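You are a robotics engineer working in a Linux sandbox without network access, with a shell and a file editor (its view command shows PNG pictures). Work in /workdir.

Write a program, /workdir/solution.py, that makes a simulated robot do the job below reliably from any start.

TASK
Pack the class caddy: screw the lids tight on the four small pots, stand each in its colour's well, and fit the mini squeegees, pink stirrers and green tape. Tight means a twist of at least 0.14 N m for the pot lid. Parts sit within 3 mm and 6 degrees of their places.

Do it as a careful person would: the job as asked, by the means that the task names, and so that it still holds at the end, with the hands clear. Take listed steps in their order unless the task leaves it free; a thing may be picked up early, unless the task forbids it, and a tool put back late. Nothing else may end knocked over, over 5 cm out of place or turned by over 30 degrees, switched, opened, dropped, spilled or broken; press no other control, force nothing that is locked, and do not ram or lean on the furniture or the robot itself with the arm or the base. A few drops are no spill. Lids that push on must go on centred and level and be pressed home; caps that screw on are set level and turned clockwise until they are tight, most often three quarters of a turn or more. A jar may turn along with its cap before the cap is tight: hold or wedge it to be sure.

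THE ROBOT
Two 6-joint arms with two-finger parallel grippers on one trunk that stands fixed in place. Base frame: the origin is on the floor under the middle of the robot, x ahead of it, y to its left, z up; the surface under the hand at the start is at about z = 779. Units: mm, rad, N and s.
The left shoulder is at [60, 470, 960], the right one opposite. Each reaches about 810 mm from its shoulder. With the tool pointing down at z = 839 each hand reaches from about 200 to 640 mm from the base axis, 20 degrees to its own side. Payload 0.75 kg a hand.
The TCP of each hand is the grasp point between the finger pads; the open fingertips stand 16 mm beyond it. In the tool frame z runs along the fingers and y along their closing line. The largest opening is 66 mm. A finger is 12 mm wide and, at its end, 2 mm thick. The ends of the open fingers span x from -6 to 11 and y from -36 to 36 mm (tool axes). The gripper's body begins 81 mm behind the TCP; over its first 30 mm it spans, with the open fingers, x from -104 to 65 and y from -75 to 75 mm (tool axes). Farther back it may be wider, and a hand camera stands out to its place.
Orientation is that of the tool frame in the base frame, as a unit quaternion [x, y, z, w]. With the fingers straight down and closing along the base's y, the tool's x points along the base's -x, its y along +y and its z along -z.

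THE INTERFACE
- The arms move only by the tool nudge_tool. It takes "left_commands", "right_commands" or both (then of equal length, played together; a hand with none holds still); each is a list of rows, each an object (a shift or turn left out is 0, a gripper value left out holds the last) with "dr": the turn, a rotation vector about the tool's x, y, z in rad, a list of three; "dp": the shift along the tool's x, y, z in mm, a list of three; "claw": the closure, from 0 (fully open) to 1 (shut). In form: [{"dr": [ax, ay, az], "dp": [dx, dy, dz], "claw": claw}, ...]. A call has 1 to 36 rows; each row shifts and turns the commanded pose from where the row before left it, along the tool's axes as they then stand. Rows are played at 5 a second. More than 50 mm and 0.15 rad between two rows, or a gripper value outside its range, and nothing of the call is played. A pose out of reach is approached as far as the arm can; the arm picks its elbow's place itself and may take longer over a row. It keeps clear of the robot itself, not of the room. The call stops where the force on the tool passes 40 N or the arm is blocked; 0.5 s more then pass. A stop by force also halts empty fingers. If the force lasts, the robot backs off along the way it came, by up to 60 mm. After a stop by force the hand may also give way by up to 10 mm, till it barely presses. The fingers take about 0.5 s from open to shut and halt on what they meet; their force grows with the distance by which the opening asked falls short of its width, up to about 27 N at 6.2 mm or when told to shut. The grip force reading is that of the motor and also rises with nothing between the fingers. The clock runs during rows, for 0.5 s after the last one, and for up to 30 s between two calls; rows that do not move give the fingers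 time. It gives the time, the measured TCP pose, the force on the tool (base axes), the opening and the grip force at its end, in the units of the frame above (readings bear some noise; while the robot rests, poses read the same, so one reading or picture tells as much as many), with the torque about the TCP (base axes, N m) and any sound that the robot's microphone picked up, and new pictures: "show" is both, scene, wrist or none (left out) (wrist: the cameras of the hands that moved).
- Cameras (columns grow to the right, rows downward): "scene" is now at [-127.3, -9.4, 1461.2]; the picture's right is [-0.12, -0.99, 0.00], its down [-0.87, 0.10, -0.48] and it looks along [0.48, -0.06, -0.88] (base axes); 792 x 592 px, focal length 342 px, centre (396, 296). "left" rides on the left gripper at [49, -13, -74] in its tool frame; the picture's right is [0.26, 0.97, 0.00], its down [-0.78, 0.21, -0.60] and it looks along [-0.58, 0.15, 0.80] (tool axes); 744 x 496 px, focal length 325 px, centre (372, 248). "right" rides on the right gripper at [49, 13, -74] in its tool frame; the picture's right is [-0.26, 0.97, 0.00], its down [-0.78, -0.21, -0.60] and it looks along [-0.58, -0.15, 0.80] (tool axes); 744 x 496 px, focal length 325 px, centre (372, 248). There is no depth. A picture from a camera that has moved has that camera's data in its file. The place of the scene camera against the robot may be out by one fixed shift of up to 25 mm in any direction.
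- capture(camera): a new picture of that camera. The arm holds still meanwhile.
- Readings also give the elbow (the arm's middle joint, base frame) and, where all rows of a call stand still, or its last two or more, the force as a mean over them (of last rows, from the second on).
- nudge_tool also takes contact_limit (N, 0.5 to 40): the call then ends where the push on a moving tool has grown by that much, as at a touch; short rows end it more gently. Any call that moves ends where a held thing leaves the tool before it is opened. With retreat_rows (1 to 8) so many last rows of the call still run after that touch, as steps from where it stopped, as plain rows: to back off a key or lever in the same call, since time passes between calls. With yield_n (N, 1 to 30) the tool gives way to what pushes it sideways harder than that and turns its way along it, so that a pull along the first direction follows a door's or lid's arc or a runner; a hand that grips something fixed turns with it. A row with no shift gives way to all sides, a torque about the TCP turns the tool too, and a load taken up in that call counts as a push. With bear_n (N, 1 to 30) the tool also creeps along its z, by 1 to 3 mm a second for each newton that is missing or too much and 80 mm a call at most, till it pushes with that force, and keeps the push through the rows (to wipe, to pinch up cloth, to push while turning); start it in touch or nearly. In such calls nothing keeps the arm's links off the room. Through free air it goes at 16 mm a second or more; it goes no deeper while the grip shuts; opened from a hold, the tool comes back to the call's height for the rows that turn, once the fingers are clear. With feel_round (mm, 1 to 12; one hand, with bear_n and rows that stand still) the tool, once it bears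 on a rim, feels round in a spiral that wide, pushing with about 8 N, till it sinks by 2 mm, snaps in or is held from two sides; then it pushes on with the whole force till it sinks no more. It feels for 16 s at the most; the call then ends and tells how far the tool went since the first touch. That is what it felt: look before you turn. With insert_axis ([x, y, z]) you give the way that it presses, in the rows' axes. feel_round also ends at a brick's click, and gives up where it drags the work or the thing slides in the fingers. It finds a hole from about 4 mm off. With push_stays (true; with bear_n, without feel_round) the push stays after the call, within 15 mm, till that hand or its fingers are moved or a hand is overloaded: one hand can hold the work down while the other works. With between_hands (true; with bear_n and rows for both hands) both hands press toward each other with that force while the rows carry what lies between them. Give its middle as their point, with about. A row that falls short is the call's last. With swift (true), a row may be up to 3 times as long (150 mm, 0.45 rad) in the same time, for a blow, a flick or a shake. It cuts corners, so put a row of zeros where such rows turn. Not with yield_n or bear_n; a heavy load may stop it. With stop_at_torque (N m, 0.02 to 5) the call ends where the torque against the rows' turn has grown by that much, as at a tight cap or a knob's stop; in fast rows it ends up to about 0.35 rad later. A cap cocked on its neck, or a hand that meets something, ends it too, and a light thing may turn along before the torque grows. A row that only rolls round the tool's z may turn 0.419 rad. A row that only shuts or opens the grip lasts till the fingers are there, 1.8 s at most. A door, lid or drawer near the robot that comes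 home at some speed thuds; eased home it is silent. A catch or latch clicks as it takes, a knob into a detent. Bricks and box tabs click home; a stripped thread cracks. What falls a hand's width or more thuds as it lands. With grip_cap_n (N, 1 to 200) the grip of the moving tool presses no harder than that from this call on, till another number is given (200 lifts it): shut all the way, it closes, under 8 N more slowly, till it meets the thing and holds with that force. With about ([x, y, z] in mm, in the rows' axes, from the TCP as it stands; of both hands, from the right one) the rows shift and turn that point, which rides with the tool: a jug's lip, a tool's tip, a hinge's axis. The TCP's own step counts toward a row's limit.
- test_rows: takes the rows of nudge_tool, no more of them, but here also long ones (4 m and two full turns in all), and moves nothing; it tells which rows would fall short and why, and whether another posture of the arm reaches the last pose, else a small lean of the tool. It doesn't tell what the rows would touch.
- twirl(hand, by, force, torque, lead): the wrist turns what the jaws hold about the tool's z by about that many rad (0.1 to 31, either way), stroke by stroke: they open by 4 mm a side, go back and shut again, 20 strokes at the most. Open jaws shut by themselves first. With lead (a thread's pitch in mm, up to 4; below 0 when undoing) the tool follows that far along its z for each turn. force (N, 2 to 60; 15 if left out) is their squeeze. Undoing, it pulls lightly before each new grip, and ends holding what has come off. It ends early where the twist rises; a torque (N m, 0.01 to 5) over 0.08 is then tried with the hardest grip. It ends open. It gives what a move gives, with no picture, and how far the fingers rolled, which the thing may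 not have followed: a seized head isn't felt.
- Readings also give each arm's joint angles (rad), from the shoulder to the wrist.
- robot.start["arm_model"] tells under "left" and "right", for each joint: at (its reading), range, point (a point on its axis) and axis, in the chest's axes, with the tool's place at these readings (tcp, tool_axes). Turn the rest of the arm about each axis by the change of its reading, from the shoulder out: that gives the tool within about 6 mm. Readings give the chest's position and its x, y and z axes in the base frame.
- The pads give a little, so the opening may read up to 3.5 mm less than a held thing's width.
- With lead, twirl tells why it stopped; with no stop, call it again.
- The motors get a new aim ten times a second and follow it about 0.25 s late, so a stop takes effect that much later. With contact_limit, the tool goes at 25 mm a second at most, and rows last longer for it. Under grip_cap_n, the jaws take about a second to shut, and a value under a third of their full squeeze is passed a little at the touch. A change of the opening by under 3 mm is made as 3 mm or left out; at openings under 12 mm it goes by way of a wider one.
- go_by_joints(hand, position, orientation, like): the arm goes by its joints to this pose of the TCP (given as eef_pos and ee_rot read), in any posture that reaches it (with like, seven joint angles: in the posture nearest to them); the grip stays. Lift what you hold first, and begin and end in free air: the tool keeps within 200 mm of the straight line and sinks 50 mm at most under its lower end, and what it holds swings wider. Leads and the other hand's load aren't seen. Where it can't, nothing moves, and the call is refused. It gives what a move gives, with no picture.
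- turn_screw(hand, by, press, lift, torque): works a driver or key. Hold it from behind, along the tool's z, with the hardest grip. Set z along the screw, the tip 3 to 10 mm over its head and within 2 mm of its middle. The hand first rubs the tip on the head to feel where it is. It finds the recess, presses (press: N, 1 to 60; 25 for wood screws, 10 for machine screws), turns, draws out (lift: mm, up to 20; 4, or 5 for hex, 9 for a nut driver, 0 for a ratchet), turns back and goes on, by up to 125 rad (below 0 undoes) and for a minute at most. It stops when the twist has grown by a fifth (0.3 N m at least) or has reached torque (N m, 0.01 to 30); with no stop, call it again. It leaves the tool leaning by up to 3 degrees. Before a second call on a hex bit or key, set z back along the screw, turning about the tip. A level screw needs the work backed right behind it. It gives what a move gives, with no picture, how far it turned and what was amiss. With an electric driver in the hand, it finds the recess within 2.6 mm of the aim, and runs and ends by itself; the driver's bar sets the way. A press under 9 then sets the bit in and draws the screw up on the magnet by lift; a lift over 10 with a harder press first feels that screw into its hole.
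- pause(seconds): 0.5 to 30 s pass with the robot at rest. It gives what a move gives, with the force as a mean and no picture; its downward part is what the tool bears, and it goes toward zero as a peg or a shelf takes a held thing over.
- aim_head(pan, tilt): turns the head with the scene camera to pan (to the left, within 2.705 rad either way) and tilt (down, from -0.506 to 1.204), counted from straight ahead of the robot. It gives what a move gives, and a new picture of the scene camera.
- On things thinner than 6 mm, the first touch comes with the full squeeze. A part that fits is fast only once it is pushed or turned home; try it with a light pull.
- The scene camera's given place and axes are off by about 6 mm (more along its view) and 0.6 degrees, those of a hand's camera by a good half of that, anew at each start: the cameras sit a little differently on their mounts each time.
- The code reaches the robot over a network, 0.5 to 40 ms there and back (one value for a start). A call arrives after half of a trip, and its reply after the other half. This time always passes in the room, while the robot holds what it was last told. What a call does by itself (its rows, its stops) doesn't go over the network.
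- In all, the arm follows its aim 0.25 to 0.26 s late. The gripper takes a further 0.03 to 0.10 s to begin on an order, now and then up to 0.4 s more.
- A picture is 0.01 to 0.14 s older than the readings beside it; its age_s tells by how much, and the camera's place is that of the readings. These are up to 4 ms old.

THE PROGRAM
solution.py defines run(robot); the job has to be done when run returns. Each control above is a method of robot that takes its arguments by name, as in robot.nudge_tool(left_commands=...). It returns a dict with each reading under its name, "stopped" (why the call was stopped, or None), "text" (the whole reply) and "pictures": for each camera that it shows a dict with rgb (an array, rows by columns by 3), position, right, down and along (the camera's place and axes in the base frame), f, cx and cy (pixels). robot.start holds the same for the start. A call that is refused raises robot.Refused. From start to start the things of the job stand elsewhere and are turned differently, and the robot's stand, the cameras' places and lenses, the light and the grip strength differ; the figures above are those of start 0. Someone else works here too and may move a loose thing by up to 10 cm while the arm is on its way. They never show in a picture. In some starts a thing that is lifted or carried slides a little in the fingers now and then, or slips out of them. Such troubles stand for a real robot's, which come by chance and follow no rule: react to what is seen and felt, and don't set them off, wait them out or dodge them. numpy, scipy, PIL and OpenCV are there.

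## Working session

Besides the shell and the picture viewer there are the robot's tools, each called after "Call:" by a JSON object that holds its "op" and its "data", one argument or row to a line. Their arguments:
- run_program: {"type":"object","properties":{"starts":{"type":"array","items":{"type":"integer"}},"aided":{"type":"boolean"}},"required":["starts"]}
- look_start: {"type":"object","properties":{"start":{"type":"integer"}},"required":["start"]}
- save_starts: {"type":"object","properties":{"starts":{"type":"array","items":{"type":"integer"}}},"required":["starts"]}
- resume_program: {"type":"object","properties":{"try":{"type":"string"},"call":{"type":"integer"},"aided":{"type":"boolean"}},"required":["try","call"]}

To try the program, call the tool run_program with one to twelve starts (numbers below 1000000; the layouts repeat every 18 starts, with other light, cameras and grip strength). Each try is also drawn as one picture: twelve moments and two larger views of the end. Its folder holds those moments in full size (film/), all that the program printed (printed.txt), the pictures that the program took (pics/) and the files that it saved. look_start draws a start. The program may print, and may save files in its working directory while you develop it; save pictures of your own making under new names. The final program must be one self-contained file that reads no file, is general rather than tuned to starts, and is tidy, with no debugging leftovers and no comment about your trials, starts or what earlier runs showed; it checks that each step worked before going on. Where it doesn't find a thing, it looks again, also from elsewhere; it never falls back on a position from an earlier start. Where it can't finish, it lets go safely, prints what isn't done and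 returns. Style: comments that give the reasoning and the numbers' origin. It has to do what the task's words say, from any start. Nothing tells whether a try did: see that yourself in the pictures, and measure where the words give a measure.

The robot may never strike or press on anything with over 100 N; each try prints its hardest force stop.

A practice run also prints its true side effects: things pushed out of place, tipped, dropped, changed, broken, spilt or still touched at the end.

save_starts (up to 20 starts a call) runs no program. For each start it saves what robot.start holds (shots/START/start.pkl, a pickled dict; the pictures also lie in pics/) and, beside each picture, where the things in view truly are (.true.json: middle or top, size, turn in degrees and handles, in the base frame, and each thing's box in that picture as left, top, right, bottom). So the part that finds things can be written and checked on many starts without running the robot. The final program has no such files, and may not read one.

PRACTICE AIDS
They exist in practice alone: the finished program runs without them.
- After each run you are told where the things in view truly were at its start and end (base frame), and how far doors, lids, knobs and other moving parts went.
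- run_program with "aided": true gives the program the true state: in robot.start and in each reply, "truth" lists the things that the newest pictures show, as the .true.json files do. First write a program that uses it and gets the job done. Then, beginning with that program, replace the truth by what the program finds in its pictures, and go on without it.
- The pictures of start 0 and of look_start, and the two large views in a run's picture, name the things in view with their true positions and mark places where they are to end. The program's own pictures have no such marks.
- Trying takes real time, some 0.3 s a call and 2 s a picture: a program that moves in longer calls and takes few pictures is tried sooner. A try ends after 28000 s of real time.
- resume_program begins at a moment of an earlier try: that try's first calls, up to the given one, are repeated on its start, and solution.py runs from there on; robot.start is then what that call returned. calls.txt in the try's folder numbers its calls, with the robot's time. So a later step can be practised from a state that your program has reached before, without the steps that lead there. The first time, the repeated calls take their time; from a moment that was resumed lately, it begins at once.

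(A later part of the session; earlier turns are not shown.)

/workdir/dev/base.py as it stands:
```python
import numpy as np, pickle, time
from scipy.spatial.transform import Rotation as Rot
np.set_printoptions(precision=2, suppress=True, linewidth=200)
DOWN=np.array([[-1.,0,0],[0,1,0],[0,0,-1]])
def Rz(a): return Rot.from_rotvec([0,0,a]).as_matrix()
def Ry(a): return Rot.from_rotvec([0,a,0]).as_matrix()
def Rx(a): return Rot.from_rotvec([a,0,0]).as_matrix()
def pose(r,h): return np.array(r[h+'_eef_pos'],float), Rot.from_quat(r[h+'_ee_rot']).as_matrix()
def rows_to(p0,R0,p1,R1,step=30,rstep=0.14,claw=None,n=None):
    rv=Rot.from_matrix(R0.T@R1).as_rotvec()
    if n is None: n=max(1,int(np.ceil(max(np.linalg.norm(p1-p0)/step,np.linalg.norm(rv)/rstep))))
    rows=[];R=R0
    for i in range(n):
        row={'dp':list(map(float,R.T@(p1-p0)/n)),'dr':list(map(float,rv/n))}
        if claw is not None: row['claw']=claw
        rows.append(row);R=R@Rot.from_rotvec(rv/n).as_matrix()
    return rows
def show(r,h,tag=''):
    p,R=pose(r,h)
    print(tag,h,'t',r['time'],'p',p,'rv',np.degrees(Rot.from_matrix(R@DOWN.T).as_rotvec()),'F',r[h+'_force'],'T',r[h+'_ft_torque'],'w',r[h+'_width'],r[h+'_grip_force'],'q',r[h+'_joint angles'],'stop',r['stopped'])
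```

Call:
{"op": "run_program", "data": {
  "starts": [0],
  "aided": true
}}

```text
start 0: the program ran to its end; ended at 44 s after 40 calls; force stops 0; side effects: none; picture: runs/003_start0/film.png
truly, at the start (base frame, mm): class caddy middle [438.0, 44.0, 800.0], turned -97.0 degrees; red paste pot middle [280.0, 167.0, 797.0], turned 171.0 degrees; yellow paste pot middle [415.0, 285.0, 797.0], turned -96.0 degrees; white paste pot middle [312.0, 288.0, 797.0], turned -155.0 degrees; blue paste pot middle [489.0, 253.0, 797.0], turned -1.0 degrees; mini squeegee middle [400.0, -193.0, 810.0], turned -100.0 degrees; paddle stirrer middle [390.0, -249.0, 826.0], turned -100.0 degrees; mini squeegee middle [449.0, -202.0, 810.0], turned -100.0 degrees; paddle stirrer middle [439.0, -258.0, 826.0], turned -100.0 degrees; green tape roll middle [266.0, -225.0, 786.0], turned -122.0 degrees; pot lid middle [281.0, 90.0, 785.0], turned -164.0 degrees; pot lid middle [219.0, -5.0, 785.0], turned -126.0 degrees; pot lid middle [235.0, 234.0, 785.0], turned 173.0 degrees; pot lid middle [279.0, -95.0, 785.0], turned -61.0 degrees; drying block middle [421.0, -221.0, 793.0], turned -100.0 degrees; backing sheet middle [672.0, 110.0, 779.0], its own corners [[522.0, 340.0, 779.0], [522.0, -120.0, 779.0], [822.0, -120.0, 779.0], [822.0, 340.0, 779.0]], 100% lying open
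truly, at the end (base frame, mm): class caddy middle [438.0, 44.0, 800.0], turned -97.0 degrees; red paste pot middle [280.0, 167.0, 797.0], turned 171.0 degrees; yellow paste pot middle [415.0, 285.0, 797.0], turned -96.0 degrees; white paste pot middle [312.0, 288.0, 797.0], turned -155.0 degrees; blue paste pot middle [489.0, 253.0, 797.0], turned -1.0 degrees; mini squeegee middle [400.0, -193.0, 810.0], turned -100.0 degrees; paddle stirrer middle [390.0, -249.0, 826.0], turned -100.0 degrees; mini squeegee middle [449.0, -202.0, 810.0], turned -100.0 degrees; paddle stirrer middle [439.0, -258.0, 826.0], turned -100.0 degrees; green tape roll middle [266.0, -225.0, 786.0], turned -122.0 degrees; pot lid middle [281.0, 90.0, 785.0], turned -164.0 degrees; pot lid middle [219.0, -5.0, 785.0], turned -126.0 degrees; pot lid middle [235.0, 234.0, 785.0], turned 173.0 degrees; pot lid middle [279.0, -95.0, 785.0], turned -61.0 degrees; drying block middle [421.0, -221.0, 793.0], turned -100.0 degrees; backing sheet middle [672.0, 110.0, 779.0], its own corners [[522.0, 340.0, 779.0], [522.0, -120.0, 779.0], [822.0, -120.0, 779.0], [822.0, 340.0, 779.0]], 100% lying open
, 0.0, 1.29, 0.002, 1.625, 0.895] stop None
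pause left t 22.8 p [ 326.3  135.6 1046.5] rv [ 0.8   0.8  -0.11] F [-5.0, 7.4, -5.0] T [-0.2, -0.14, 0.0] w 66.0 0.1 q [0.897, 0.25, 0.0, 1.288, 0.002, 1.625, 0.895] stop None
go [330, -300, 1000] right t 24.5 p [ 332.5 -298.5  998.9] rv [-0.23  0.69  0.11] F [9.2, 5.6, 3.1] T [-0.18, 0.22, 0.0] w 66.0 0.0 q [0.56, -0.093, 0.0, 1.883, 0.005, 1.363, 0.557] stop None
go [440, 44, 920] left t 26.5 p [440.5  40.8 922.5] rv [ 0.23  0.34 -0.23] F [-15.4, 16.6, -3.8] T [-0.13, -0.15, -0.03] w 66.0 0.1 q [0.845, 0.932, 0.0, 0.536, 0.002, 1.681, 0.841] stop None
go [470, 100, 880] left t 27.7 p [468.7 100.  866.7] rv [0.57 0.8  0.34] F [17.4, -16.5, -1.6] T [0.08, 0.25, 0.06] w 66.0 0.1 q [0.735, 0.82, 0.0, 0.934, 0.002, 1.407, 0.74] stop None
go [470, 0, 880] left t 28.9 p [469.4  37.7 888.3] rv [-0.69 -0.69  0.  ] F [-6.3, 7.1, 1.5] T [-0.24, -0.11, -0.02] w 66.0 0.0 q [0.813, 1.129, 0.0, 0.262, 0.0, 1.733, 0.812] stop None
go [420, 44, 1000] left t 29.7 p [468.3  37.5 887.3] rv [-0.8  -0.34  0.  ] F [1.1, -0.9, 0.9] T [-0.03, -0.14, 0.05] w 66.0 0.1 q [0.813, 1.124, 0.0, 0.274, 0.005, 1.728, 0.812] stop None
go [280, 167, 860] left t 32.3 p [281.  169.8 858.2] rv [ 0.46  0.11 -0.11] F [7.0, -9.0, -3.5] T [0.09, 0.07, 0.0] w 66.0 0.1 q [0.939, 0.253, 0.0, 1.951, -0.003, 0.946, 0.939] stop None
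go [281, 90, 840] left t 33.4 p [279.2  92.9 844.2] rv [-0.23 -0.46  0.23] F [-5.5, 9.3, 1.4] T [0.02, 0.11, 0.06] w 66.0 0.0 q [1.047, 0.442, 0.0, 1.698, -0.005, 0.995, 1.052] stop None
go [300, 250, 1000] left t 35.6 p [303.3 244.5 995.6] rv [-0.23  0.11  0.11] F [5.5, -4.9, -0.4] T [-0.06, -0.22, -0.02] w 66.0 0.0 q [0.745, -0.068, 0.0, 1.868, 0.005, 1.342, 0.744] stop None
go [420, -221, 930] right t 37.2 p [ 417.9 -224.5  934.6] rv [0.23 0.   0.  ] F [-7.9, -7.0, -0.7] T [-0.13, 0.29, 0.0] w 66.0 0.0 q [0.6, 0.311, 0.0, 1.574, 0.003, 1.253, 0.599] stop None
go [400, -221, 930] right t 39.8 p [ 402.9 -218.5  922.6] rv [-0.25  0.49 74.15] F [11.5, 7.6, 0.5] T [-0.08, 0.3, -0.06] w 66.0 0.1 q [0.635, 0.304, 0.0, 1.628, -0.003, 1.218, -0.656] stop None
go [266, -225, 930] right t 42.4 p [ 267.1 -224.2  932. ] rv [ 0.34 -0.92  0.11] F [8.2, 8.7, -0.7] T [0.0, 0.1, -0.06] w 66.0 0.1 q [0.876, -0.037, 0.0, 2.058, -0.01, 1.108, 0.878] stop None
go [266, -225, 830] right t 43.7 p [ 266.5 -222.7  837.7] rv [ 0.57 -0.57  0.34] F [1.6, 1.6, 4.2] T [-0.26, 0.1, 0.07] w 66.0 0.0 q [0.876, 0.155, 0.0, 2.19, -0.002, 0.782, 0.871] stop None
```

```bash
cd /workdir && ls runs/003_start0 runs/003_start0/pics; head -48 runs/003_start0/printed.txt | cut -c1-230; cat runs/003_start0/calls.txt | cut -c1-200 | tail -15
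```

```text
runs/003_start0:
calls.txt
film
film.png
log.pkl
pics
printed.txt
solution.py

runs/003_start0/pics:
000_left.json
000_left.png
000_right.json
000_right.png
000_scene.json
000_scene.png
033_right.json
033_right.png
033_scene.json
033_scene.png
034_left.json
034_left.png
034_scene.json
034_scene.png
035_left.json
035_left.png
035_scene.json
035_scene.png
036_left.json
036_left.png
036_scene.json
036_scene.png
037_left.json
037_left.png
037_scene.json
037_scene.png
038_left.json
038_left.png
038_scene.json
038_scene.png
039_left.json
039_left.png
039_scene.json
039_scene.png
040_left.json
040_left.png
040_scene.json
040_scene.png
041_right.json
041_right.png
041_scene.json
041_scene.png
042_right.json
042_right.png
042_scene.json
042_scene.png
043_right.json
043_right.png
043_scene.json
043_scene.png
044_right.json
044_right.png
044_scene.json
044_scene.png
['stopped', 'text', 'time', 'left_eef_pos', 'left_ee_rot', 'left_force', 'left_ft_torque', 'left_width', 'left_grip_force', 'left_joint angles', 'left_elbow', 'right_eef_pos', 'right_ee_rot', 'right_force', 'right_ft_torque', 'rig
start left t 0.0 p [ 326.9  134.  1046.6] rv [ 0.69  0.69 -0.11] F [0.2, 0.7, -0.7] T [0.03, 0.0, -0.02] w 66.0 0.1 q [0.899, 0.253, 0.0, 1.283, 0.002, 1.625, 0.895] stop None
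start right t 0.0 p [ 322.7 -140.8 1017.5] rv [-0.57  0.69  0.11] F [-0.1, 0.5, 0.2] T [-0.01, 0.0, -0.03] w 66.0 0.1 q [0.895, 0.225, 0.0, 1.419, 0.003, 1.513, 0.892] stop None
zero left t 0.8 p [ 327.2  133.6 1046.6] rv [ 0.57  0.57 -0.11] F [4.7, -5.3, 3.3] T [0.16, 0.09, -0.03] w 66.0 0.1 q [0.899, 0.253, 0.0, 1.283, 0.002, 1.621, 0.895] stop None
zero left t 1.5 p [ 327.2  133.6 1046.5] rv [ 0.57  0.57 -0.11] F [3.0, -4.6, 2.6] T [0.16, 0.15, 0.02] w 66.0 0.0 q [0.899, 0.253, 0.0, 1.283, 0.002, 1.621, 0.895] stop None
zero left t 2.3 p [ 327.2  133.7 1046.5] rv [ 0.57  0.57 -0.11] F [3.8, -4.2, 3.5] T [0.18, 0.11, -0.04] w 66.0 0.1 q [0.899, 0.253, 0.0, 1.283, 0.002, 1.621, 0.895] stop None
time: 2.3
left_eef_pos: [327.2, 133.7, 1046.5]
left_ee_rot: [0.001, 1.0, 0.005, -0.005]
left_force: [3.8, -4.2, 3.5]
left_mean force: [4.18, -4.66, 3.09]
left_ft_torque: [0.18, 0.11, -0.04]
left_width: 66.0
left_grip_force: 0.1
left_joint angles: [0.899, 0.253, 0.0, 1.283, 0.002, 1.621, 0.895]
left_elbow: [143.0, 365.9, 1236.1]
right_eef_pos: [322.8, -140.8, 1017.5]
right_ee_rot: [-0.001, 1.0, -0.005, -0.006]
right_force: [-0.8, -0.1, 0.5]
right_mean force: [-0.57, -0.69, 0.5]
right_ft_torque: [-0.12, -0.01, -0.01]
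right_width: 66.0
right_grip_force: 0.0
right_joint angles: [0.895, 0.225, 0.0, 1.419, 0.003, 1.513, 0.892]
right_elbow: [138.1, -372.1, 1238.9]
left joints allow a turn about the tool's z of: [3.84, -2.094]
chest position: [-0.1, 0.1, 960.0]
chest axes: [[1.0, 0.0, 0.0], [0.0, 1.0, 0.0], [0.0, 0.0, 1.0]]
head pan, tilt: [-0.117, 1.068]
[0, 0, 20] left t 3.0 p [ 327.5  133.1 1028.6] rv [ 0.46  0.46 -0.11] F [4.6, -6.5, 4.1] T [0.17, 0.16, -0.02] w 66.0 0.1 q [0.899, 0.253, 0.0, 1.342, 0.002, 1.559, 0.895] stop None
[0, 0, 20] left t 3.8 p [ 327.3  133.4 1011.6] rv [ 0.34  0.34 -0.11] F [2.2, -1.7, 4.6] T [0.17, 0.18, -0.03] w 66.0 0.0 q [0.899, 0.253, 0.0, 1.398, 0.002, 1.501, 0.895] stop None
[0, 0, -20] left t 4.5 p [ 325.6  135.5 1022.7] rv [ 1.03  1.03 -0.11] F [-4.6, 4.6, -5.2] T [-0.2, -0.14, 0.01] w 66.0 0.1 q [0.899, 0.253, 0.0, 1.363, 0.002, 1.553, 0.895] stop None
[0, 0, -20] left t 5.3 p [ 325.9  135.2 1043.8] rv [ 1.03  0.92 -0.11] F [-4.2, 6.9, -5.8] T [-0.18, -0.17, 0.02] w 66.0 0.1 q [0.899, 0.253, 0.0, 1.293, 0.002, 1.621, 0.895] stop None
[20, 0, 0] left t 6.0 p [ 309.4  132.5 1041.9] rv [ 1.37  1.15 -0.34] F [9.2, -11.8, 4.8] T [0.24, 0.13, -0.02] w 66.0 0.0 q [0.934, 0.229, 0.0, 1.333, 0.002, 1.611, 0.929] stop None
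[-20, 0, 0] left t 6.8 p [ 326.3  136.2 1047.7] rv [0.69 0.69 0.  ] F [-8.1, 10.3, -6.2] T [-0.24, -0.13, -0.02] w 66.0 0.0 q [0.897, 0.246, 0.0, 1.288, 0.002, 1.625, 0.895] stop None
[2, 0, 0] left t 7.5 p [ 326.5  136.  1047.8] rv [0.69 0.69 0.  ] F [-2.6, 3.4, -0.2] T [0.05, 0.08, 0.01] w 66.0 0.1 q [0.897, 0.246, 0.0, 1.286, 0.002, 1.625, 0.895] stop None
[2, 0, 0] left t 8.3 p [ 324.8  134.4 1048. ] rv [ 0.69  0.69 -0.11] F [2.9, -3.0, 3.5] T [0.17, 0.14, 0.02] w 66.0 0.0 q [0.902, 0.246, 0.0, 1.286, 0.002, 1.625, 0.899] stop None
[2, 0, 0] left t 9.0 p [ 322.7  133.6 1046.1] rv [ 0.92  0.8  -0.11] F [6.2, -7.2, 4.6] T [0.19, 0.13, 0.02] w 66.0 0.0 q [0.908, 0.246, 0.0, 1.292, 0.002, 1.623, 0.904] stop None
[-2, 0, 0] left t 9.8 p [ 322.6  133.6 1046.1] rv [ 0.92  0.8  -0.11] F [-0.2, 0.7, -0.1] T [0.02, 0.0, 0.02] w 66.0 0.1 q [0.908, 0.246, 0.0, 1.293, 0.002, 1.623, 0.904] stop None
[-2, 0, 0] left t 10.5 p [ 323.5  134.2 1046.1] rv [ 0.92  0.8  -0.23] F [-5.8, 7.1, -4.5] T [-0.12, -0.09, 0.02] w 66.0 0.0 q [0.904, 0.246, 0.0, 1.293, 0.002, 1.623, 0.901] stop None
[-2, 0, 0] left t 11.3 p [ 325.2  135.  1046.8] rv [ 0.69  0.69 -0.11] F [-8.2, 10.0, -5.7] T [-0.22, -0.17, 0.0] w 66.0 0.0 q [0.901, 0.246, 0.0, 1.29, 0.002, 1.623, 0.897] stop None
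[0, 2, 0] left t 12.0 p [ 326.   135.6 1047. ] rv [ 0.69  0.69 -0.11] F [-1.7, 1.6, 0.4] T [-0.03, 0.02, -0.01] w 66.0 0.1 q [0.897, 0.248, 0.0, 1.29, 0.002, 1.623, 0.895] stop None
[0, 2, 0] left t 12.8 p [ 327.   136.2 1046.9] rv [ 0.69  0.69 -0.11] F [3.7, -6.8, 3.8] T [0.17, 0.15, 0.01] w 66.0 0.0 q [0.895, 0.248, 0.0, 1.29, 0.002, 1.623, 0.892] stop None
[0, 2, 0] left t 13.5 p [ 327.3  137.6 1046.1] rv [ 0.92  0.8  -0.11] F [6.1, -8.1, 4.0] T [0.09, 0.05, 0.01] w 66.0 0.0 q [0.892, 0.246, 0.0, 1.293, 0.002, 1.623, 0.89] stop None
[0, -2, 0] left t 14.3 p [ 327.3  137.7 1046. ] rv [ 0.92  0.8  -0.11] F [2.0, -3.6, 2.9] T [0.16, 0.11, 0.02] w 66.0 0.1 q [0.892, 0.246, 0.0, 1.293, 0.002, 1.623, 0.89] stop None
[0, -2, 0] left t 15.0 p [ 327.3  137.7 1046. ] rv [ 0.92  0.8  -0.11] F [-1.5, 3.9, -1.7] T [0.01, 0.04, -0.04] w 66.0 0.1 q [0.892, 0.246, 0.0, 1.293, 0.002, 1.623, 0.89] stop None
[0, -2, 0] left t 15.8 p [ 327.5  136.  1047.8] rv [ 0.69  0.69 -0.11] F [-7.2, 10.8, -6.5] T [-0.18, -0.18, -0.04] w 66.0 0.1 q [0.895, 0.248, 0.0, 1.285, 0.002, 1.627, 0.892] stop None
[0, 0, 2] left t 16.5 p [ 327.6  135.7 1047.8] rv [ 0.57  0.57 -0.11] F [-0.2, 1.3, 1.6] T [0.22, 0.16, -0.01] w 66.0 0.1 q [0.895, 0.248, 0.0, 1.285, 0.002, 1.625, 0.892] stop None
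26 19.5 s nudge_tool
27 20.2 s nudge_tool
28 22.8 s pause
29 24.5 s nudge_tool
30 26.5 s nudge_tool
31 27.7 s nudge_tool
32 28.9 s nudge_tool
33 29.7 s nudge_tool
34 32.3 s nudge_tool
35 33.4 s nudge_tool
36 35.6 s nudge_tool
37 37.2 s nudge_tool
38 39.8 s nudge_tool
39 42.4 s nudge_tool
40 43.7 s nudge_tool
```

View /workdir/runs/003_start0/film.png

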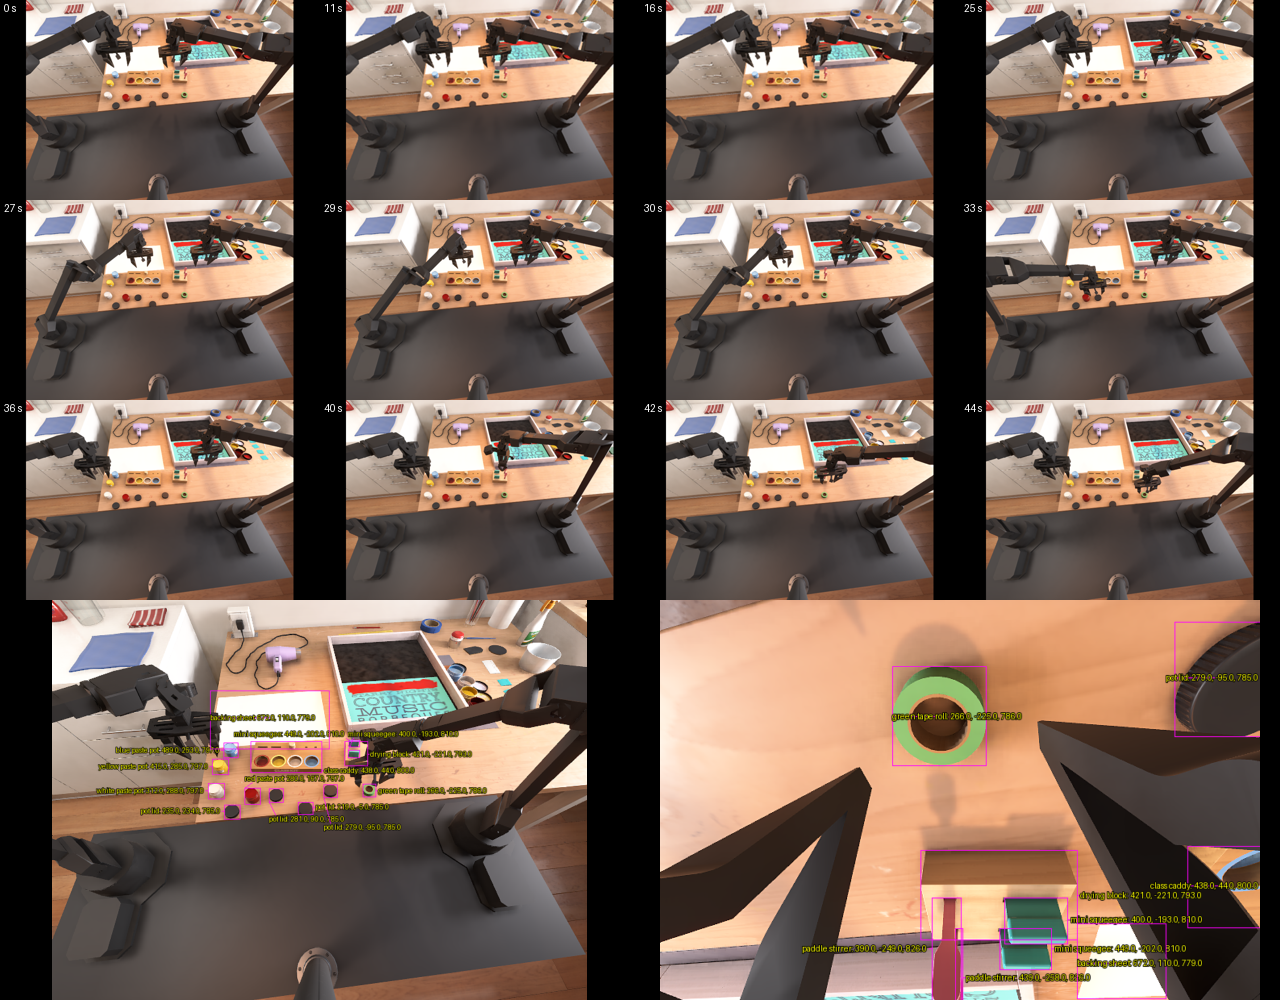

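View /workdir/runs/003_start0/pics/034_left.png

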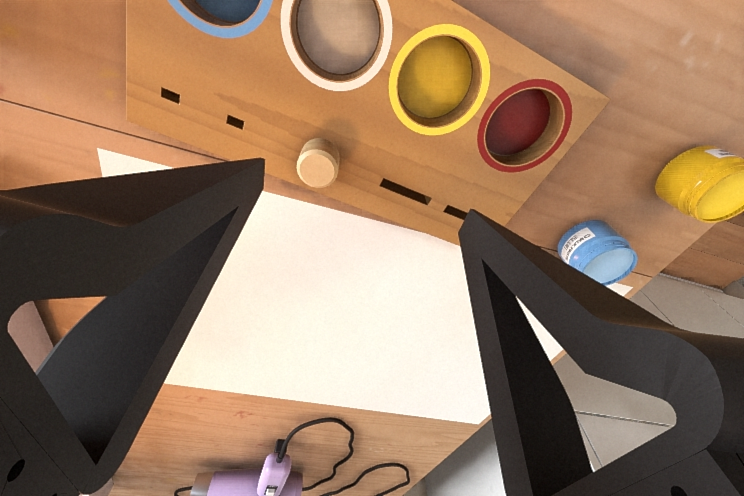

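View /workdir/runs/003_start0/pics/035_left.png

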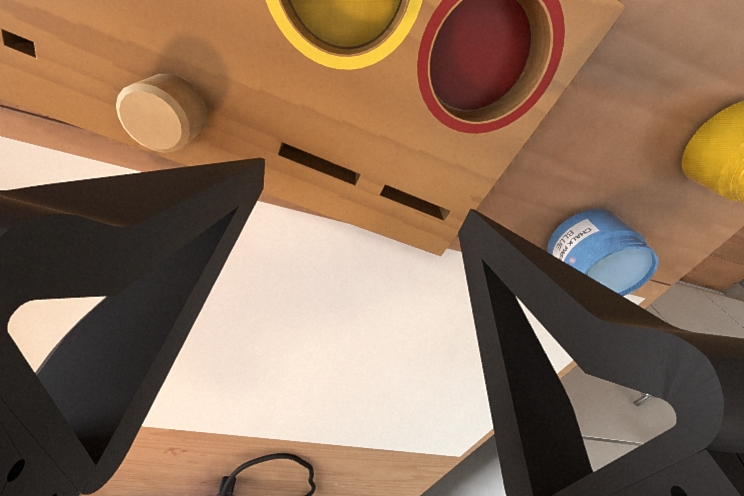

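View /workdir/runs/003_start0/pics/038_left.png

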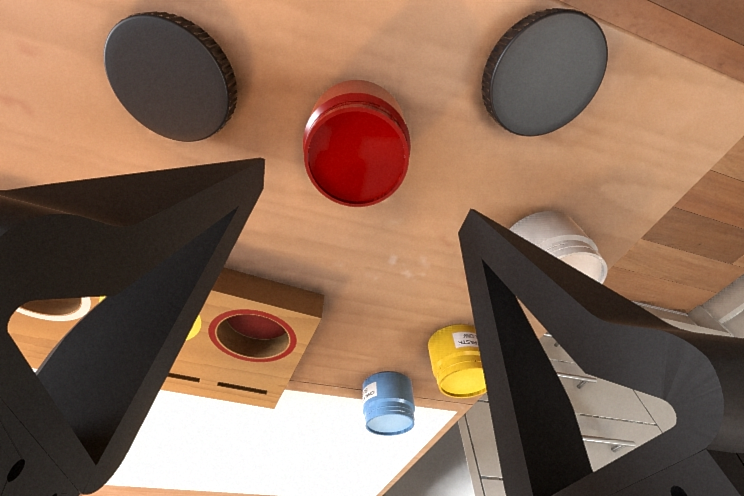

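View /workdir/runs/003_start0/pics/042_right.png

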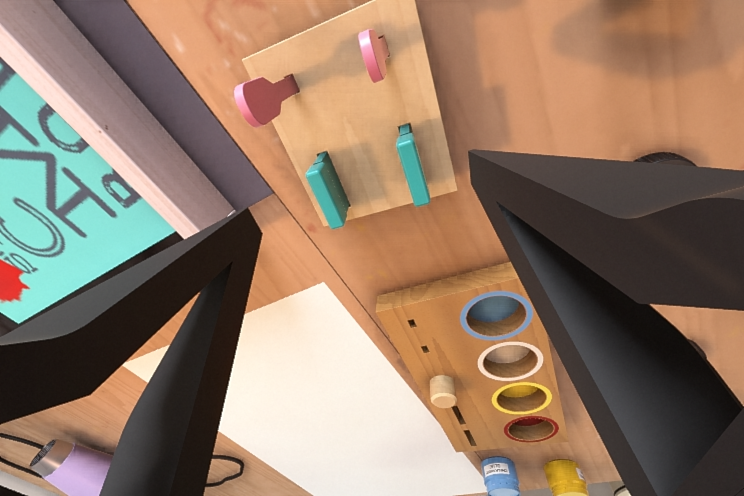

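View /workdir/runs/003_start0/pics/044_scene.png

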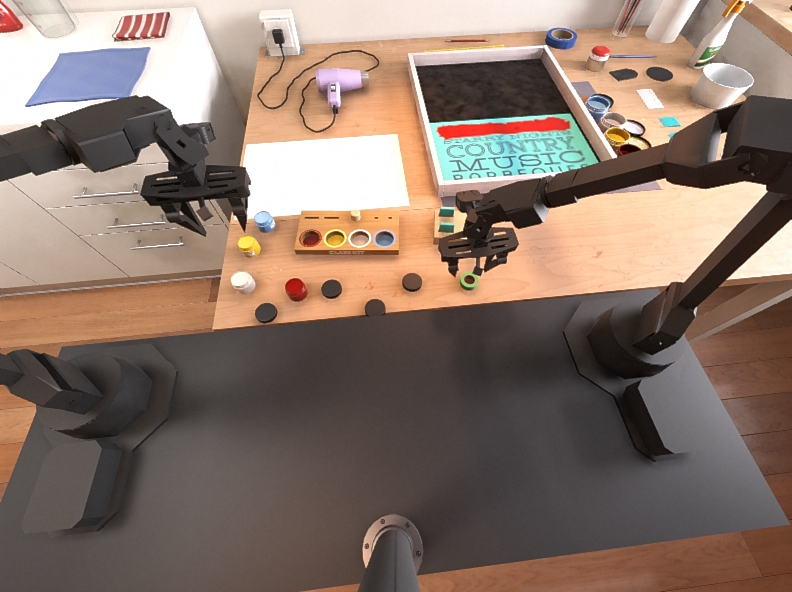

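```bash
cd /workdir && cat >> dev/base.py <<'E'
L1=np.hypot(300,59.55); A1=np.arctan2(59.55,300); L2=300.; L3=199.7
SH={'left':np.array([60.,470,960]),'right':np.array([60.,-470,960])}
SG={'left':-1,'right':1}
def q6(r,h):
    q=r[h+'_joint angles']; return np.array([q[0],q[1],q[3],q[4],q[5],q[6]])
def fk(h,q):
    s=SG[h]
    R=Rz(s*q[0]); p=SH[h].copy()
    R=R@Ry(q[1]); p=p+R@np.array([59.55,0,300])
    R=R@Ry(q[2]); p=p+R@np.array([0,0,L2])
    R=R@Rz(s*q[3])@Ry(q[4])@Rz(s*q[5]); p=p+R@np.array([0,0,L3])
    return p,R
def ik(h,p,R,near=None):
    s=SG[h]
    w=p-R[:,2]*L3-SH[h]
    hd=np.arctan2(w[1],w[0]); rr=np.hypot(w[0],w[1]); d=np.linalg.norm(w)
    c=(d*d-L1*L1-L2*L2)/(2*L1*L2)
    if c>1: return None
    b=np.arccos(c)
    a=np.arctan2(rr,w[2])-np.arctan2(L2*np.sin(b),L1+L2*np.cos(b))
    q1=a-A1; q2=b+A1
    M=(Rz(hd)@Ry(q1+q2)).T@R
    q4=np.arccos(np.clip(M[2,2],-1,1)); q3=np.arctan2(M[1,2],M[0,2]); q5=np.arctan2(M[2,1],-M[2,0])
    return np.array([s*hd,q1,q2,s*q3,q4,s*q5])
def toolR(head,tilt,roll=0.): return Rz(head)@Ry(-tilt)@DOWN@Rz(roll)
E
cat > /tmp/t.py <<'E'
exec(open('/workdir/dev/base.py').read())
log=pickle.load(open('/workdir/runs/003_start0/log.pkl','rb'))
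print([k for k in log[1]])
for r in log:
  for h in ('left','right'):
    p,R=pose(r,h); q=q6(r,h); p2,R2=fk(h,q)
    print(h,p-p2,np.degrees(Rot.from_matrix(R.T@R2).as_rotvec()),np.round((ik(h,p,R)-q)*1000,1))
print(toolR(0,0.5)[:,2])
for r in log[1:]:
  for c,pic in r['pictures'].items():
    if c!='scene':
        p,R=pose(r,c); print(c,R.T@(pic['position']-p),R.T@pic['right']*100,R.T@pic['along']*100)
E
python3 /tmp/t.py
```

```text
['stopped', 'text', 'time', 'left_eef_pos', 'left_ee_rot', 'left_force', 'left_ft_torque', 'left_width', 'left_grip_force', 'left_joint angles', 'left_elbow', 'right_eef_pos', 'right_ee_rot', 'right_force', 'right_ft_torque', 'right_width', 'right_grip_force', 'right_joint angles', 'right_elbow', "right joints allow a turn about the tool's z of", 'chest position', 'chest axes', 'head pan, tilt', 'truth', 'pictures']
left [ 0.4  -0.21  0.28] [-0.11  0.1   0.12] [-0.4 -0.3 -0.5 -0.1 -1.7  1.7]
right [-0.24  0.28 -0.04] [ 0.01 -0.   -0.05] [ 0.8  0.2 -0.1  0.1 -0.1  1.6]
left [-0.36  0.01 -0.02] [ 0.01 -0.02  0.01] [ 0.5 -0.6  1.   0.2 -0.1  0.6]
right [ 0.22 -0.36 -0.41] [-0.12  0.01  0.  ] [-0.1  0.9  0.5 -2.  -0.4  0.2]
left [ 0.29 -0.13  0.35] [-0.01  0.02  0.01] [-0.2  2.4 -5.8 -0.2  3.   0. ]
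right [ 0.38 -0.31  0.25] [-0.06  0.11  0.  ] [-0.2 -0.4 -0.5 -2.  -0.3  0.1]
left [ 0.16 -0.16 -0.11] [-0.09  0.1   0.04] [ 0.  -1.   2.3  0.  -3.6  0.6]
right [ 0.34  0.16 -0.28] [-0.06  0.11  0.  ] [ 1.   0.7  0.2 -2.  -2.   1.4]
left [ 0.21  0.12 -0.12] [ 0.04 -0.01  0.06] [ -0.2   9.1 -18.   -0.5   9.4   0.7]
right [ 0.07  0.05 -0.28] [-0.09  0.06 -0.11] [ 1.2  0.4  0.5 -1.9 -1.   3.5]
left [ 0.11  0.3  -0.53] [ 0.04 -0.06  0.1 ] [-0.6  0.9 -0.1  0.3  0.5  1.3]
right [-0.03 -0.05 -0.28] [-0.09  0.06 -0.11] [ 1.1 -0.   1.  -1.9 -1.1  3.4]
left [ 0.37  0.44 -0.13] [-0.01  0.06 -0.01] [-1.1 -0.5  1.3 -0.9 -1.6 -0.8]
right [ 0.29  0.17 -0.34] [-0.09  0.06 -0.11] [ 1.2  1.3 -0.2 -1.9 -1.1  3.5]
left [ 0.32  0.17 -0.11] [-0.02  0.06  0.1 ] [-0.5 -0.2  0.9 -0.9 -1.5  1.7]
right [ 0.29  0.07 -0.34] [ 0.02  0.06 -0.11] [-0.1  0.4  0.7 -0.2 -2.3  1.8]
left [ 0.57 -0.31  0.11] [-0.04  0.09  0.11] [-0.1  0.9 -1.4 -0.6 -1.2  1.9]
right [ 0.19  0.07 -0.34] [ 0.02  0.06 -0.11] [ 0.   0.1  1.  -0.2 -2.3  2. ]
left [ 0.56 -0.18  0.2 ] [-0.12  0.06  0.11] [-1.2  0.2 -0.9  0.8 -1.4  0.5]
right [-0.41 -0.32 -0.37] [-0.02 -0.08 -0.  ] [-0.3 -0.4  1.9  0.5 -0.2 -0.4]
left [ 0.19 -0.37 -0.26] [-0.04 -0.02  0.05] [-0.   1.3 -0.6  0.8 -0.9  0.6]
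right [-0.06 -0.49 -0.11] [-0.07 -0.02  0.12] [-0.3 -1.2  2.2 -1.4 -1.5 -1.9]
left [ 0.09 -0.35  0.14] [-0.08  0.02  0.05] [ 0.1  0.1 -0.6  0.8 -0.7  0.8]
right [0.19 0.33 0.22] [ 0.12  0.06 -0.02] [-0.1 -0.6 -0.2  0.6 -1.5  0. ]
left [-0.01 -0.35  0.24] [-0.08  0.02  0.05] [ 0.3 -0.2 -0.6  0.8 -0.4  1. ]
right [-0.23 -0.3  -0.09] [-0.02 -0.03 -0.02] [-0.2 -0.5  1.1  0.2 -0.1  0.1]
[ 0.48  0.   -0.88]
right [ 48.85  12.7  -72.97] [-25.57  96.68  -0.1 ] [-57.58 -15.14  80.34]
left [ 49.9  -12.2  -74.15] [25.77 96.63 -0.04] [-57.63  15.4   80.26]
left [ 50.02 -12.46 -74.34] [25.7  96.63 -0.19] [-57.55  15.46  80.3 ]
left [ 49.81 -11.99 -74.26] [25.65 96.66 -0.09] [-57.64  15.37  80.25]
left [ 49.96 -12.24 -74.14] [25.56 96.68 -0.11] [-57.7   15.34  80.22]
left [ 50.22 -11.91 -74.2 ] [25.73 96.63 -0.2 ] [-57.63  15.51  80.24]
left [ 50.05 -12.2  -74.45] [25.55 96.68 -0.05] [-57.66  15.29  80.26]
left [ 49.97 -11.8  -74.35] [25.56 96.68 -0.15] [-57.62  15.35  80.28]
right [ 48.5   12.99 -73.15] [-25.56  96.68   0.01] [-57.67 -15.24  80.26]
right [ 48.72  13.09 -73.55] [-25.71  96.63  -0.2 ] [-57.75 -15.21  80.22]
right [ 48.71  12.64 -73.41] [-25.59  96.67   0.12] [-57.56 -15.33  80.32]
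right [ 48.9   13.03 -73.17] [-25.67  96.64  -0.09] [-57.63 -15.22  80.28]
```

```bash
cd /workdir && cat >> dev/base.py <<'E'
RANGE=np.array([[-3.05,3.05],[-1.81,1.22],[0.3,3.1],[-3.05,3.05],[-1.83,2.19],[-3.05,3.05]])
def ok(h,p,R):
    q=ik(h,p,R)
    return q is not None and np.all(q>RANGE[:,0]) and np.all(q<RANGE[:,1]) and q[4]>0.2
def heading(h,p): return np.arctan2(p[1]-SH[h][1],p[0]-SH[h][0])
class Bot:
    def __init__(s,robot):
        s.robot=robot; s.r=robot.start; s.cmd={h:pose(s.r,h) for h in SH}; s.log=[]; s.rec('start',None)
    def rec(s,tag,h):
        d=dict(s.r); d['cmd']={k:(v[0].copy(),v[1].copy()) for k,v in s.cmd.items()}; d['tag']=tag; d['hand']=h; s.log.append(d)
    def go(s,h,p,R,pic=False,tag='',settle=1,step=30,rstep=0.14,claw=None,**k):
        p=np.array(p,float)
        rows=rows_to(*s.cmd[h],p,R,step=step,rstep=rstep,claw=claw)+[{}]*settle
        while rows:
            kk=dict(k)
            if pic and len(rows)<=36: kk['show']=pic if isinstance(pic,str) else 'wrist'
            s.r=s.robot.nudge_tool(**{h+'_commands':rows[:36]},**kk); rows=rows[36:]
        s.cmd[h]=(p,R); s.rec(tag,h)
        q=ik(h,p,R)
        print(tag,h,'t',s.r['time'],'cmd',p,'err',pose(s.r,h)[0]-p,'dq',None if q is None else np.round((q6(s.r,h)-q)*1000),'F',s.r[h+'_force'],s.r['stopped'])
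    def save(s): pickle.dump(s.log,open('log.pkl','wb'))
def thing(r,name): return [t for t in r['truth'] if t['name']==name] if isinstance(r['truth'],list) else [t for t in r['truth']['things'] if t['name']==name]
E
cat dev/base.py > solution.py; cat >> solution.py <<'E'
def run(robot):
    b=Bot(robot); rng=np.random.default_rng(1)
    print(type(b.r['truth']), str(b.r['truth'])[:300])
    c=np.array(thing(b.r,'class caddy')[0]['centre'])
    park={'left':np.array([330,400,1050.]),'right':np.array([330,-400,1050.])}
    for h in SH: b.go(h,park[h],toolR(heading(h,park[h]),0))
    for h in SH:
        n=0
        while n<30:
            tilt=rng.uniform(0,0.8); 
            look=c+np.array([rng.uniform(-30,30),rng.uniform(-60,60),0])
            hd=heading(h,look)+rng.uniform(-0.6,0.6)
            roll=rng.choice([0,0,rng.uniform(-2,2),rng.uniform(-2,2)])
            R=toolR(hd,tilt,roll)
            d=R@np.array([-0.58+rng.uniform(0,0.6),0,0.8]); d/=np.linalg.norm(d)
            cam=look-d*rng.uniform(150,300)
            p=cam-R@np.array([49,0,-74])
            if p[2]<880 or cam[2]<920 or (p+R@[-104,0,-81])[2]<900 or p[0]<290 or not ok(h,p,R): continue
            if np.abs(ik(h,p,R)[5])>2.6: continue
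            p0,R0=b.cmd[h]
            rv=Rot.from_matrix(R0.T@R).as_rotvec()
            qs=[ik(h,p0+(p-p0)*t,R0@Rot.from_rotvec(rv*t).as_matrix()) for t in np.linspace(0,1,20)]
            if any(q is None or q[2]<0.3 or q[4]<0.2 for q in qs) or np.abs(np.diff(qs,axis=0)).max()>0.5: continue
            b.go(h,p,R,pic=True,tag='view',settle=2); n+=1
        b.go(h,[b.cmd[h][0][0]-80,b.cmd[h][0][1]-SG[h]*80,b.cmd[h][0][2]+40],b.cmd[h][1])
        b.go(h,park[h],toolR(heading(h,park[h]),0))
    b.save()
E
```

```text
(no output)
```

Call:
{"op": "run_program", "data": {
  "starts": [0],
  "aided": true
}}

```text
start 0: the program ran to its end; ended at 171 s after 66 calls; force stops 0; side effects: none; picture: runs/004_start0/film.png
truly, at the start (base frame, mm): class caddy middle [438.0, 44.0, 800.0], turned -97.0 degrees; red paste pot middle [280.0, 167.0, 797.0], turned 171.0 degrees; yellow paste pot middle [415.0, 285.0, 797.0], turned -96.0 degrees; white paste pot middle [312.0, 288.0, 797.0], turned -155.0 degrees; blue paste pot middle [489.0, 253.0, 797.0], turned -1.0 degrees; mini squeegee middle [400.0, -193.0, 810.0], turned -100.0 degrees; paddle stirrer middle [390.0, -249.0, 826.0], turned -100.0 degrees; mini squeegee middle [449.0, -202.0, 810.0], turned -100.0 degrees; paddle stirrer middle [439.0, -258.0, 826.0], turned -100.0 degrees; green tape roll middle [266.0, -225.0, 786.0], turned -122.0 degrees; pot lid middle [281.0, 90.0, 785.0], turned -164.0 degrees; pot lid middle [219.0, -5.0, 785.0], turned -126.0 degrees; pot lid middle [235.0, 234.0, 785.0], turned 173.0 degrees; pot lid middle [279.0, -95.0, 785.0], turned -61.0 degrees; drying block middle [421.0, -221.0, 793.0], turned -100.0 degrees; backing sheet middle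 [672.0, 110.0, 779.0], its own corners [[522.0, 340.0, 779.0], [522.0, -120.0, 779.0], [822.0, -120.0, 779.0], [822.0, 340.0, 779.0]], 100% lying open
truly, at the end (base frame, mm): class caddy middle [438.0, 44.0, 800.0], turned -97.0 degrees; red paste pot middle [280.0, 167.0, 797.0], turned 171.0 degrees; yellow paste pot middle [415.0, 285.0, 797.0], turned -96.0 degrees; white paste pot middle [312.0, 288.0, 797.0], turned -155.0 degrees; blue paste pot middle [489.0, 253.0, 797.0], turned -1.0 degrees; mini squeegee middle [400.0, -193.0, 810.0], turned -100.0 degrees; paddle stirrer middle [390.0, -249.0, 826.0], turned -100.0 degrees; mini squeegee middle [449.0, -202.0, 810.0], turned -100.0 degrees; paddle stirrer middle [439.0, -258.0, 826.0], turned -100.0 degrees; green tape roll middle [266.0, -225.0, 786.0], turned -122.0 degrees; pot lid middle [281.0, 90.0, 785.0], turned -164.0 degrees; pot lid middle [219.0, -5.0, 785.0], turned -126.0 degrees; pot lid middle [235.0, 234.0, 785.0], turned 173.0 degrees; pot lid middle [279.0, -95.0, 785.0], turned -61.0 degrees; drying block middle [421.0, -221.0, 793.0], turned -100.0 degrees
] dq [-0. -0. -2.  5. 10. -2.] F [-6.5, -9.7, -3.1] None
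view right t 131.1 cmd [355.2   -4.12 990.21] err [ 1.7  -0.28  1.59] dq [ -3.   7. -18.   1.  14.  -8.] F [-1.0, -2.0, 0.7] None
view right t 133.3 cmd [389.5  -35.37 922.16] err [ 0.3  -0.13 -9.46] dq [ -1.  22.  -9. -13.  12.   8.] F [9.6, 11.0, -2.8] None
view right t 134.9 cmd [375.57 -90.35 911.98] err [ -2.37  -2.85 -10.48] dq [-2. 15. 10.  4. -1. -2.] F [-2.3, -1.3, -7.0] None
view right t 136.7 cmd [429.12   3.49 900.53] err [-0.42 -0.59  0.27] dq [-3. -4.  9.  6. -3.  3.] F [-15.4, -18.2, -2.8] None
view right t 138.7 cmd [385.52 -23.2  981.44] err [  0.78   0.   -10.24] dq [-2. 20. -4.  2.  5. -6.] F [10.0, 11.4, -0.2] None
view right t 140.7 cmd [433.66  -2.1  948.7 ] err [ 1.54 -0.6   0.3 ] dq [  -5.   50. -101.    4.   59.   -5.] F [-6.4, -8.7, -0.4] None
view right t 142.4 cmd [394.32 -35.9  981.69] err [  2.38  -0.7  -11.69] dq [-4. 26. -9. -2.  6. -5.] F [15.5, 19.9, 4.0] None
view right t 144.4 cmd [430.54 -42.48 982.06] err [  0.66   1.28 -10.76] dq [-1. 23. -8.  1.  8. -2.] F [12.6, 11.9, -0.4] None
view right t 148.6 cmd [384.03  -6.88 993.69] err [ 1.77 -0.52  0.41] dq [-3.  4. -7. -3.  6. -8.] F [-10.5, -16.8, -5.8] None
view right t 152.2 cmd [367.02 -51.56 909.7 ] err [-0.62  0.66 -8.1 ] dq [ 2. 19. -7.  8.  6. -1.] F [6.8, 11.5, -2.6] None
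view right t 154.1 cmd [406.53  38.94 906.04] err [ 0.37 -1.14 -1.94] dq [-3.  6. -7.  1. 12. -1.] F [-11.5, -14.4, -2.1] None
view right t 155.9 cmd [419.83  23.89 902.04] err [ 1.27 -0.39  0.66] dq [ -3.  10. -21.   5.  13.  -4.] F [-12.9, -17.7, -1.9] None
view right t 158.0 cmd [ 437.27 -104.26  996.06] err [  3.63   0.66 -10.56] dq [ -4.  29. -12.   4.   5.  -0.] F [13.5, 9.1, 1.0] None
view right t 159.8 cmd [359.89 -50.13 997.29] err [ 1.41  2.13 -8.49] dq [ -2.  23.  -9.  12.   4. -16.] F [9.5, 11.6, 0.4] None
view right t 161.8 cmd [394.84  26.54 888.62] err [-0.04 -2.34 -0.22] dq [-3. -8. 17.  8. -9. -1.] F [-10.1, -13.8, -0.5] None
view right t 163.7 cmd [383.58 -90.24 924.08] err [ 0.52  0.94 -9.58] dq [ -3.  25. -10.   9.   7.  -9.] F [10.8, 10.0, -0.5] None
view right t 166.1 cmd [298.92 -35.04 934.32] err [-0.62 -2.56 -0.22] dq [-1. -8. 11.  2. -3. -2.] F [-2.0, -8.3, -0.8] None
 right t 167.7 cmd [ 218.92 -115.04  974.32] err [ 1.78  4.64 -2.42] dq [ -2.  20. -13.  -7.  -4.  -0.] F [1.3, 10.8, -2.2] None
 right t 170.6 cmd [ 330. -400. 1050.] err [-2.5  0.4 -3.2] dq [ -6.  -7.  16.  14.  -9. -10.] F [-8.3, -1.4, -6.6] None
```

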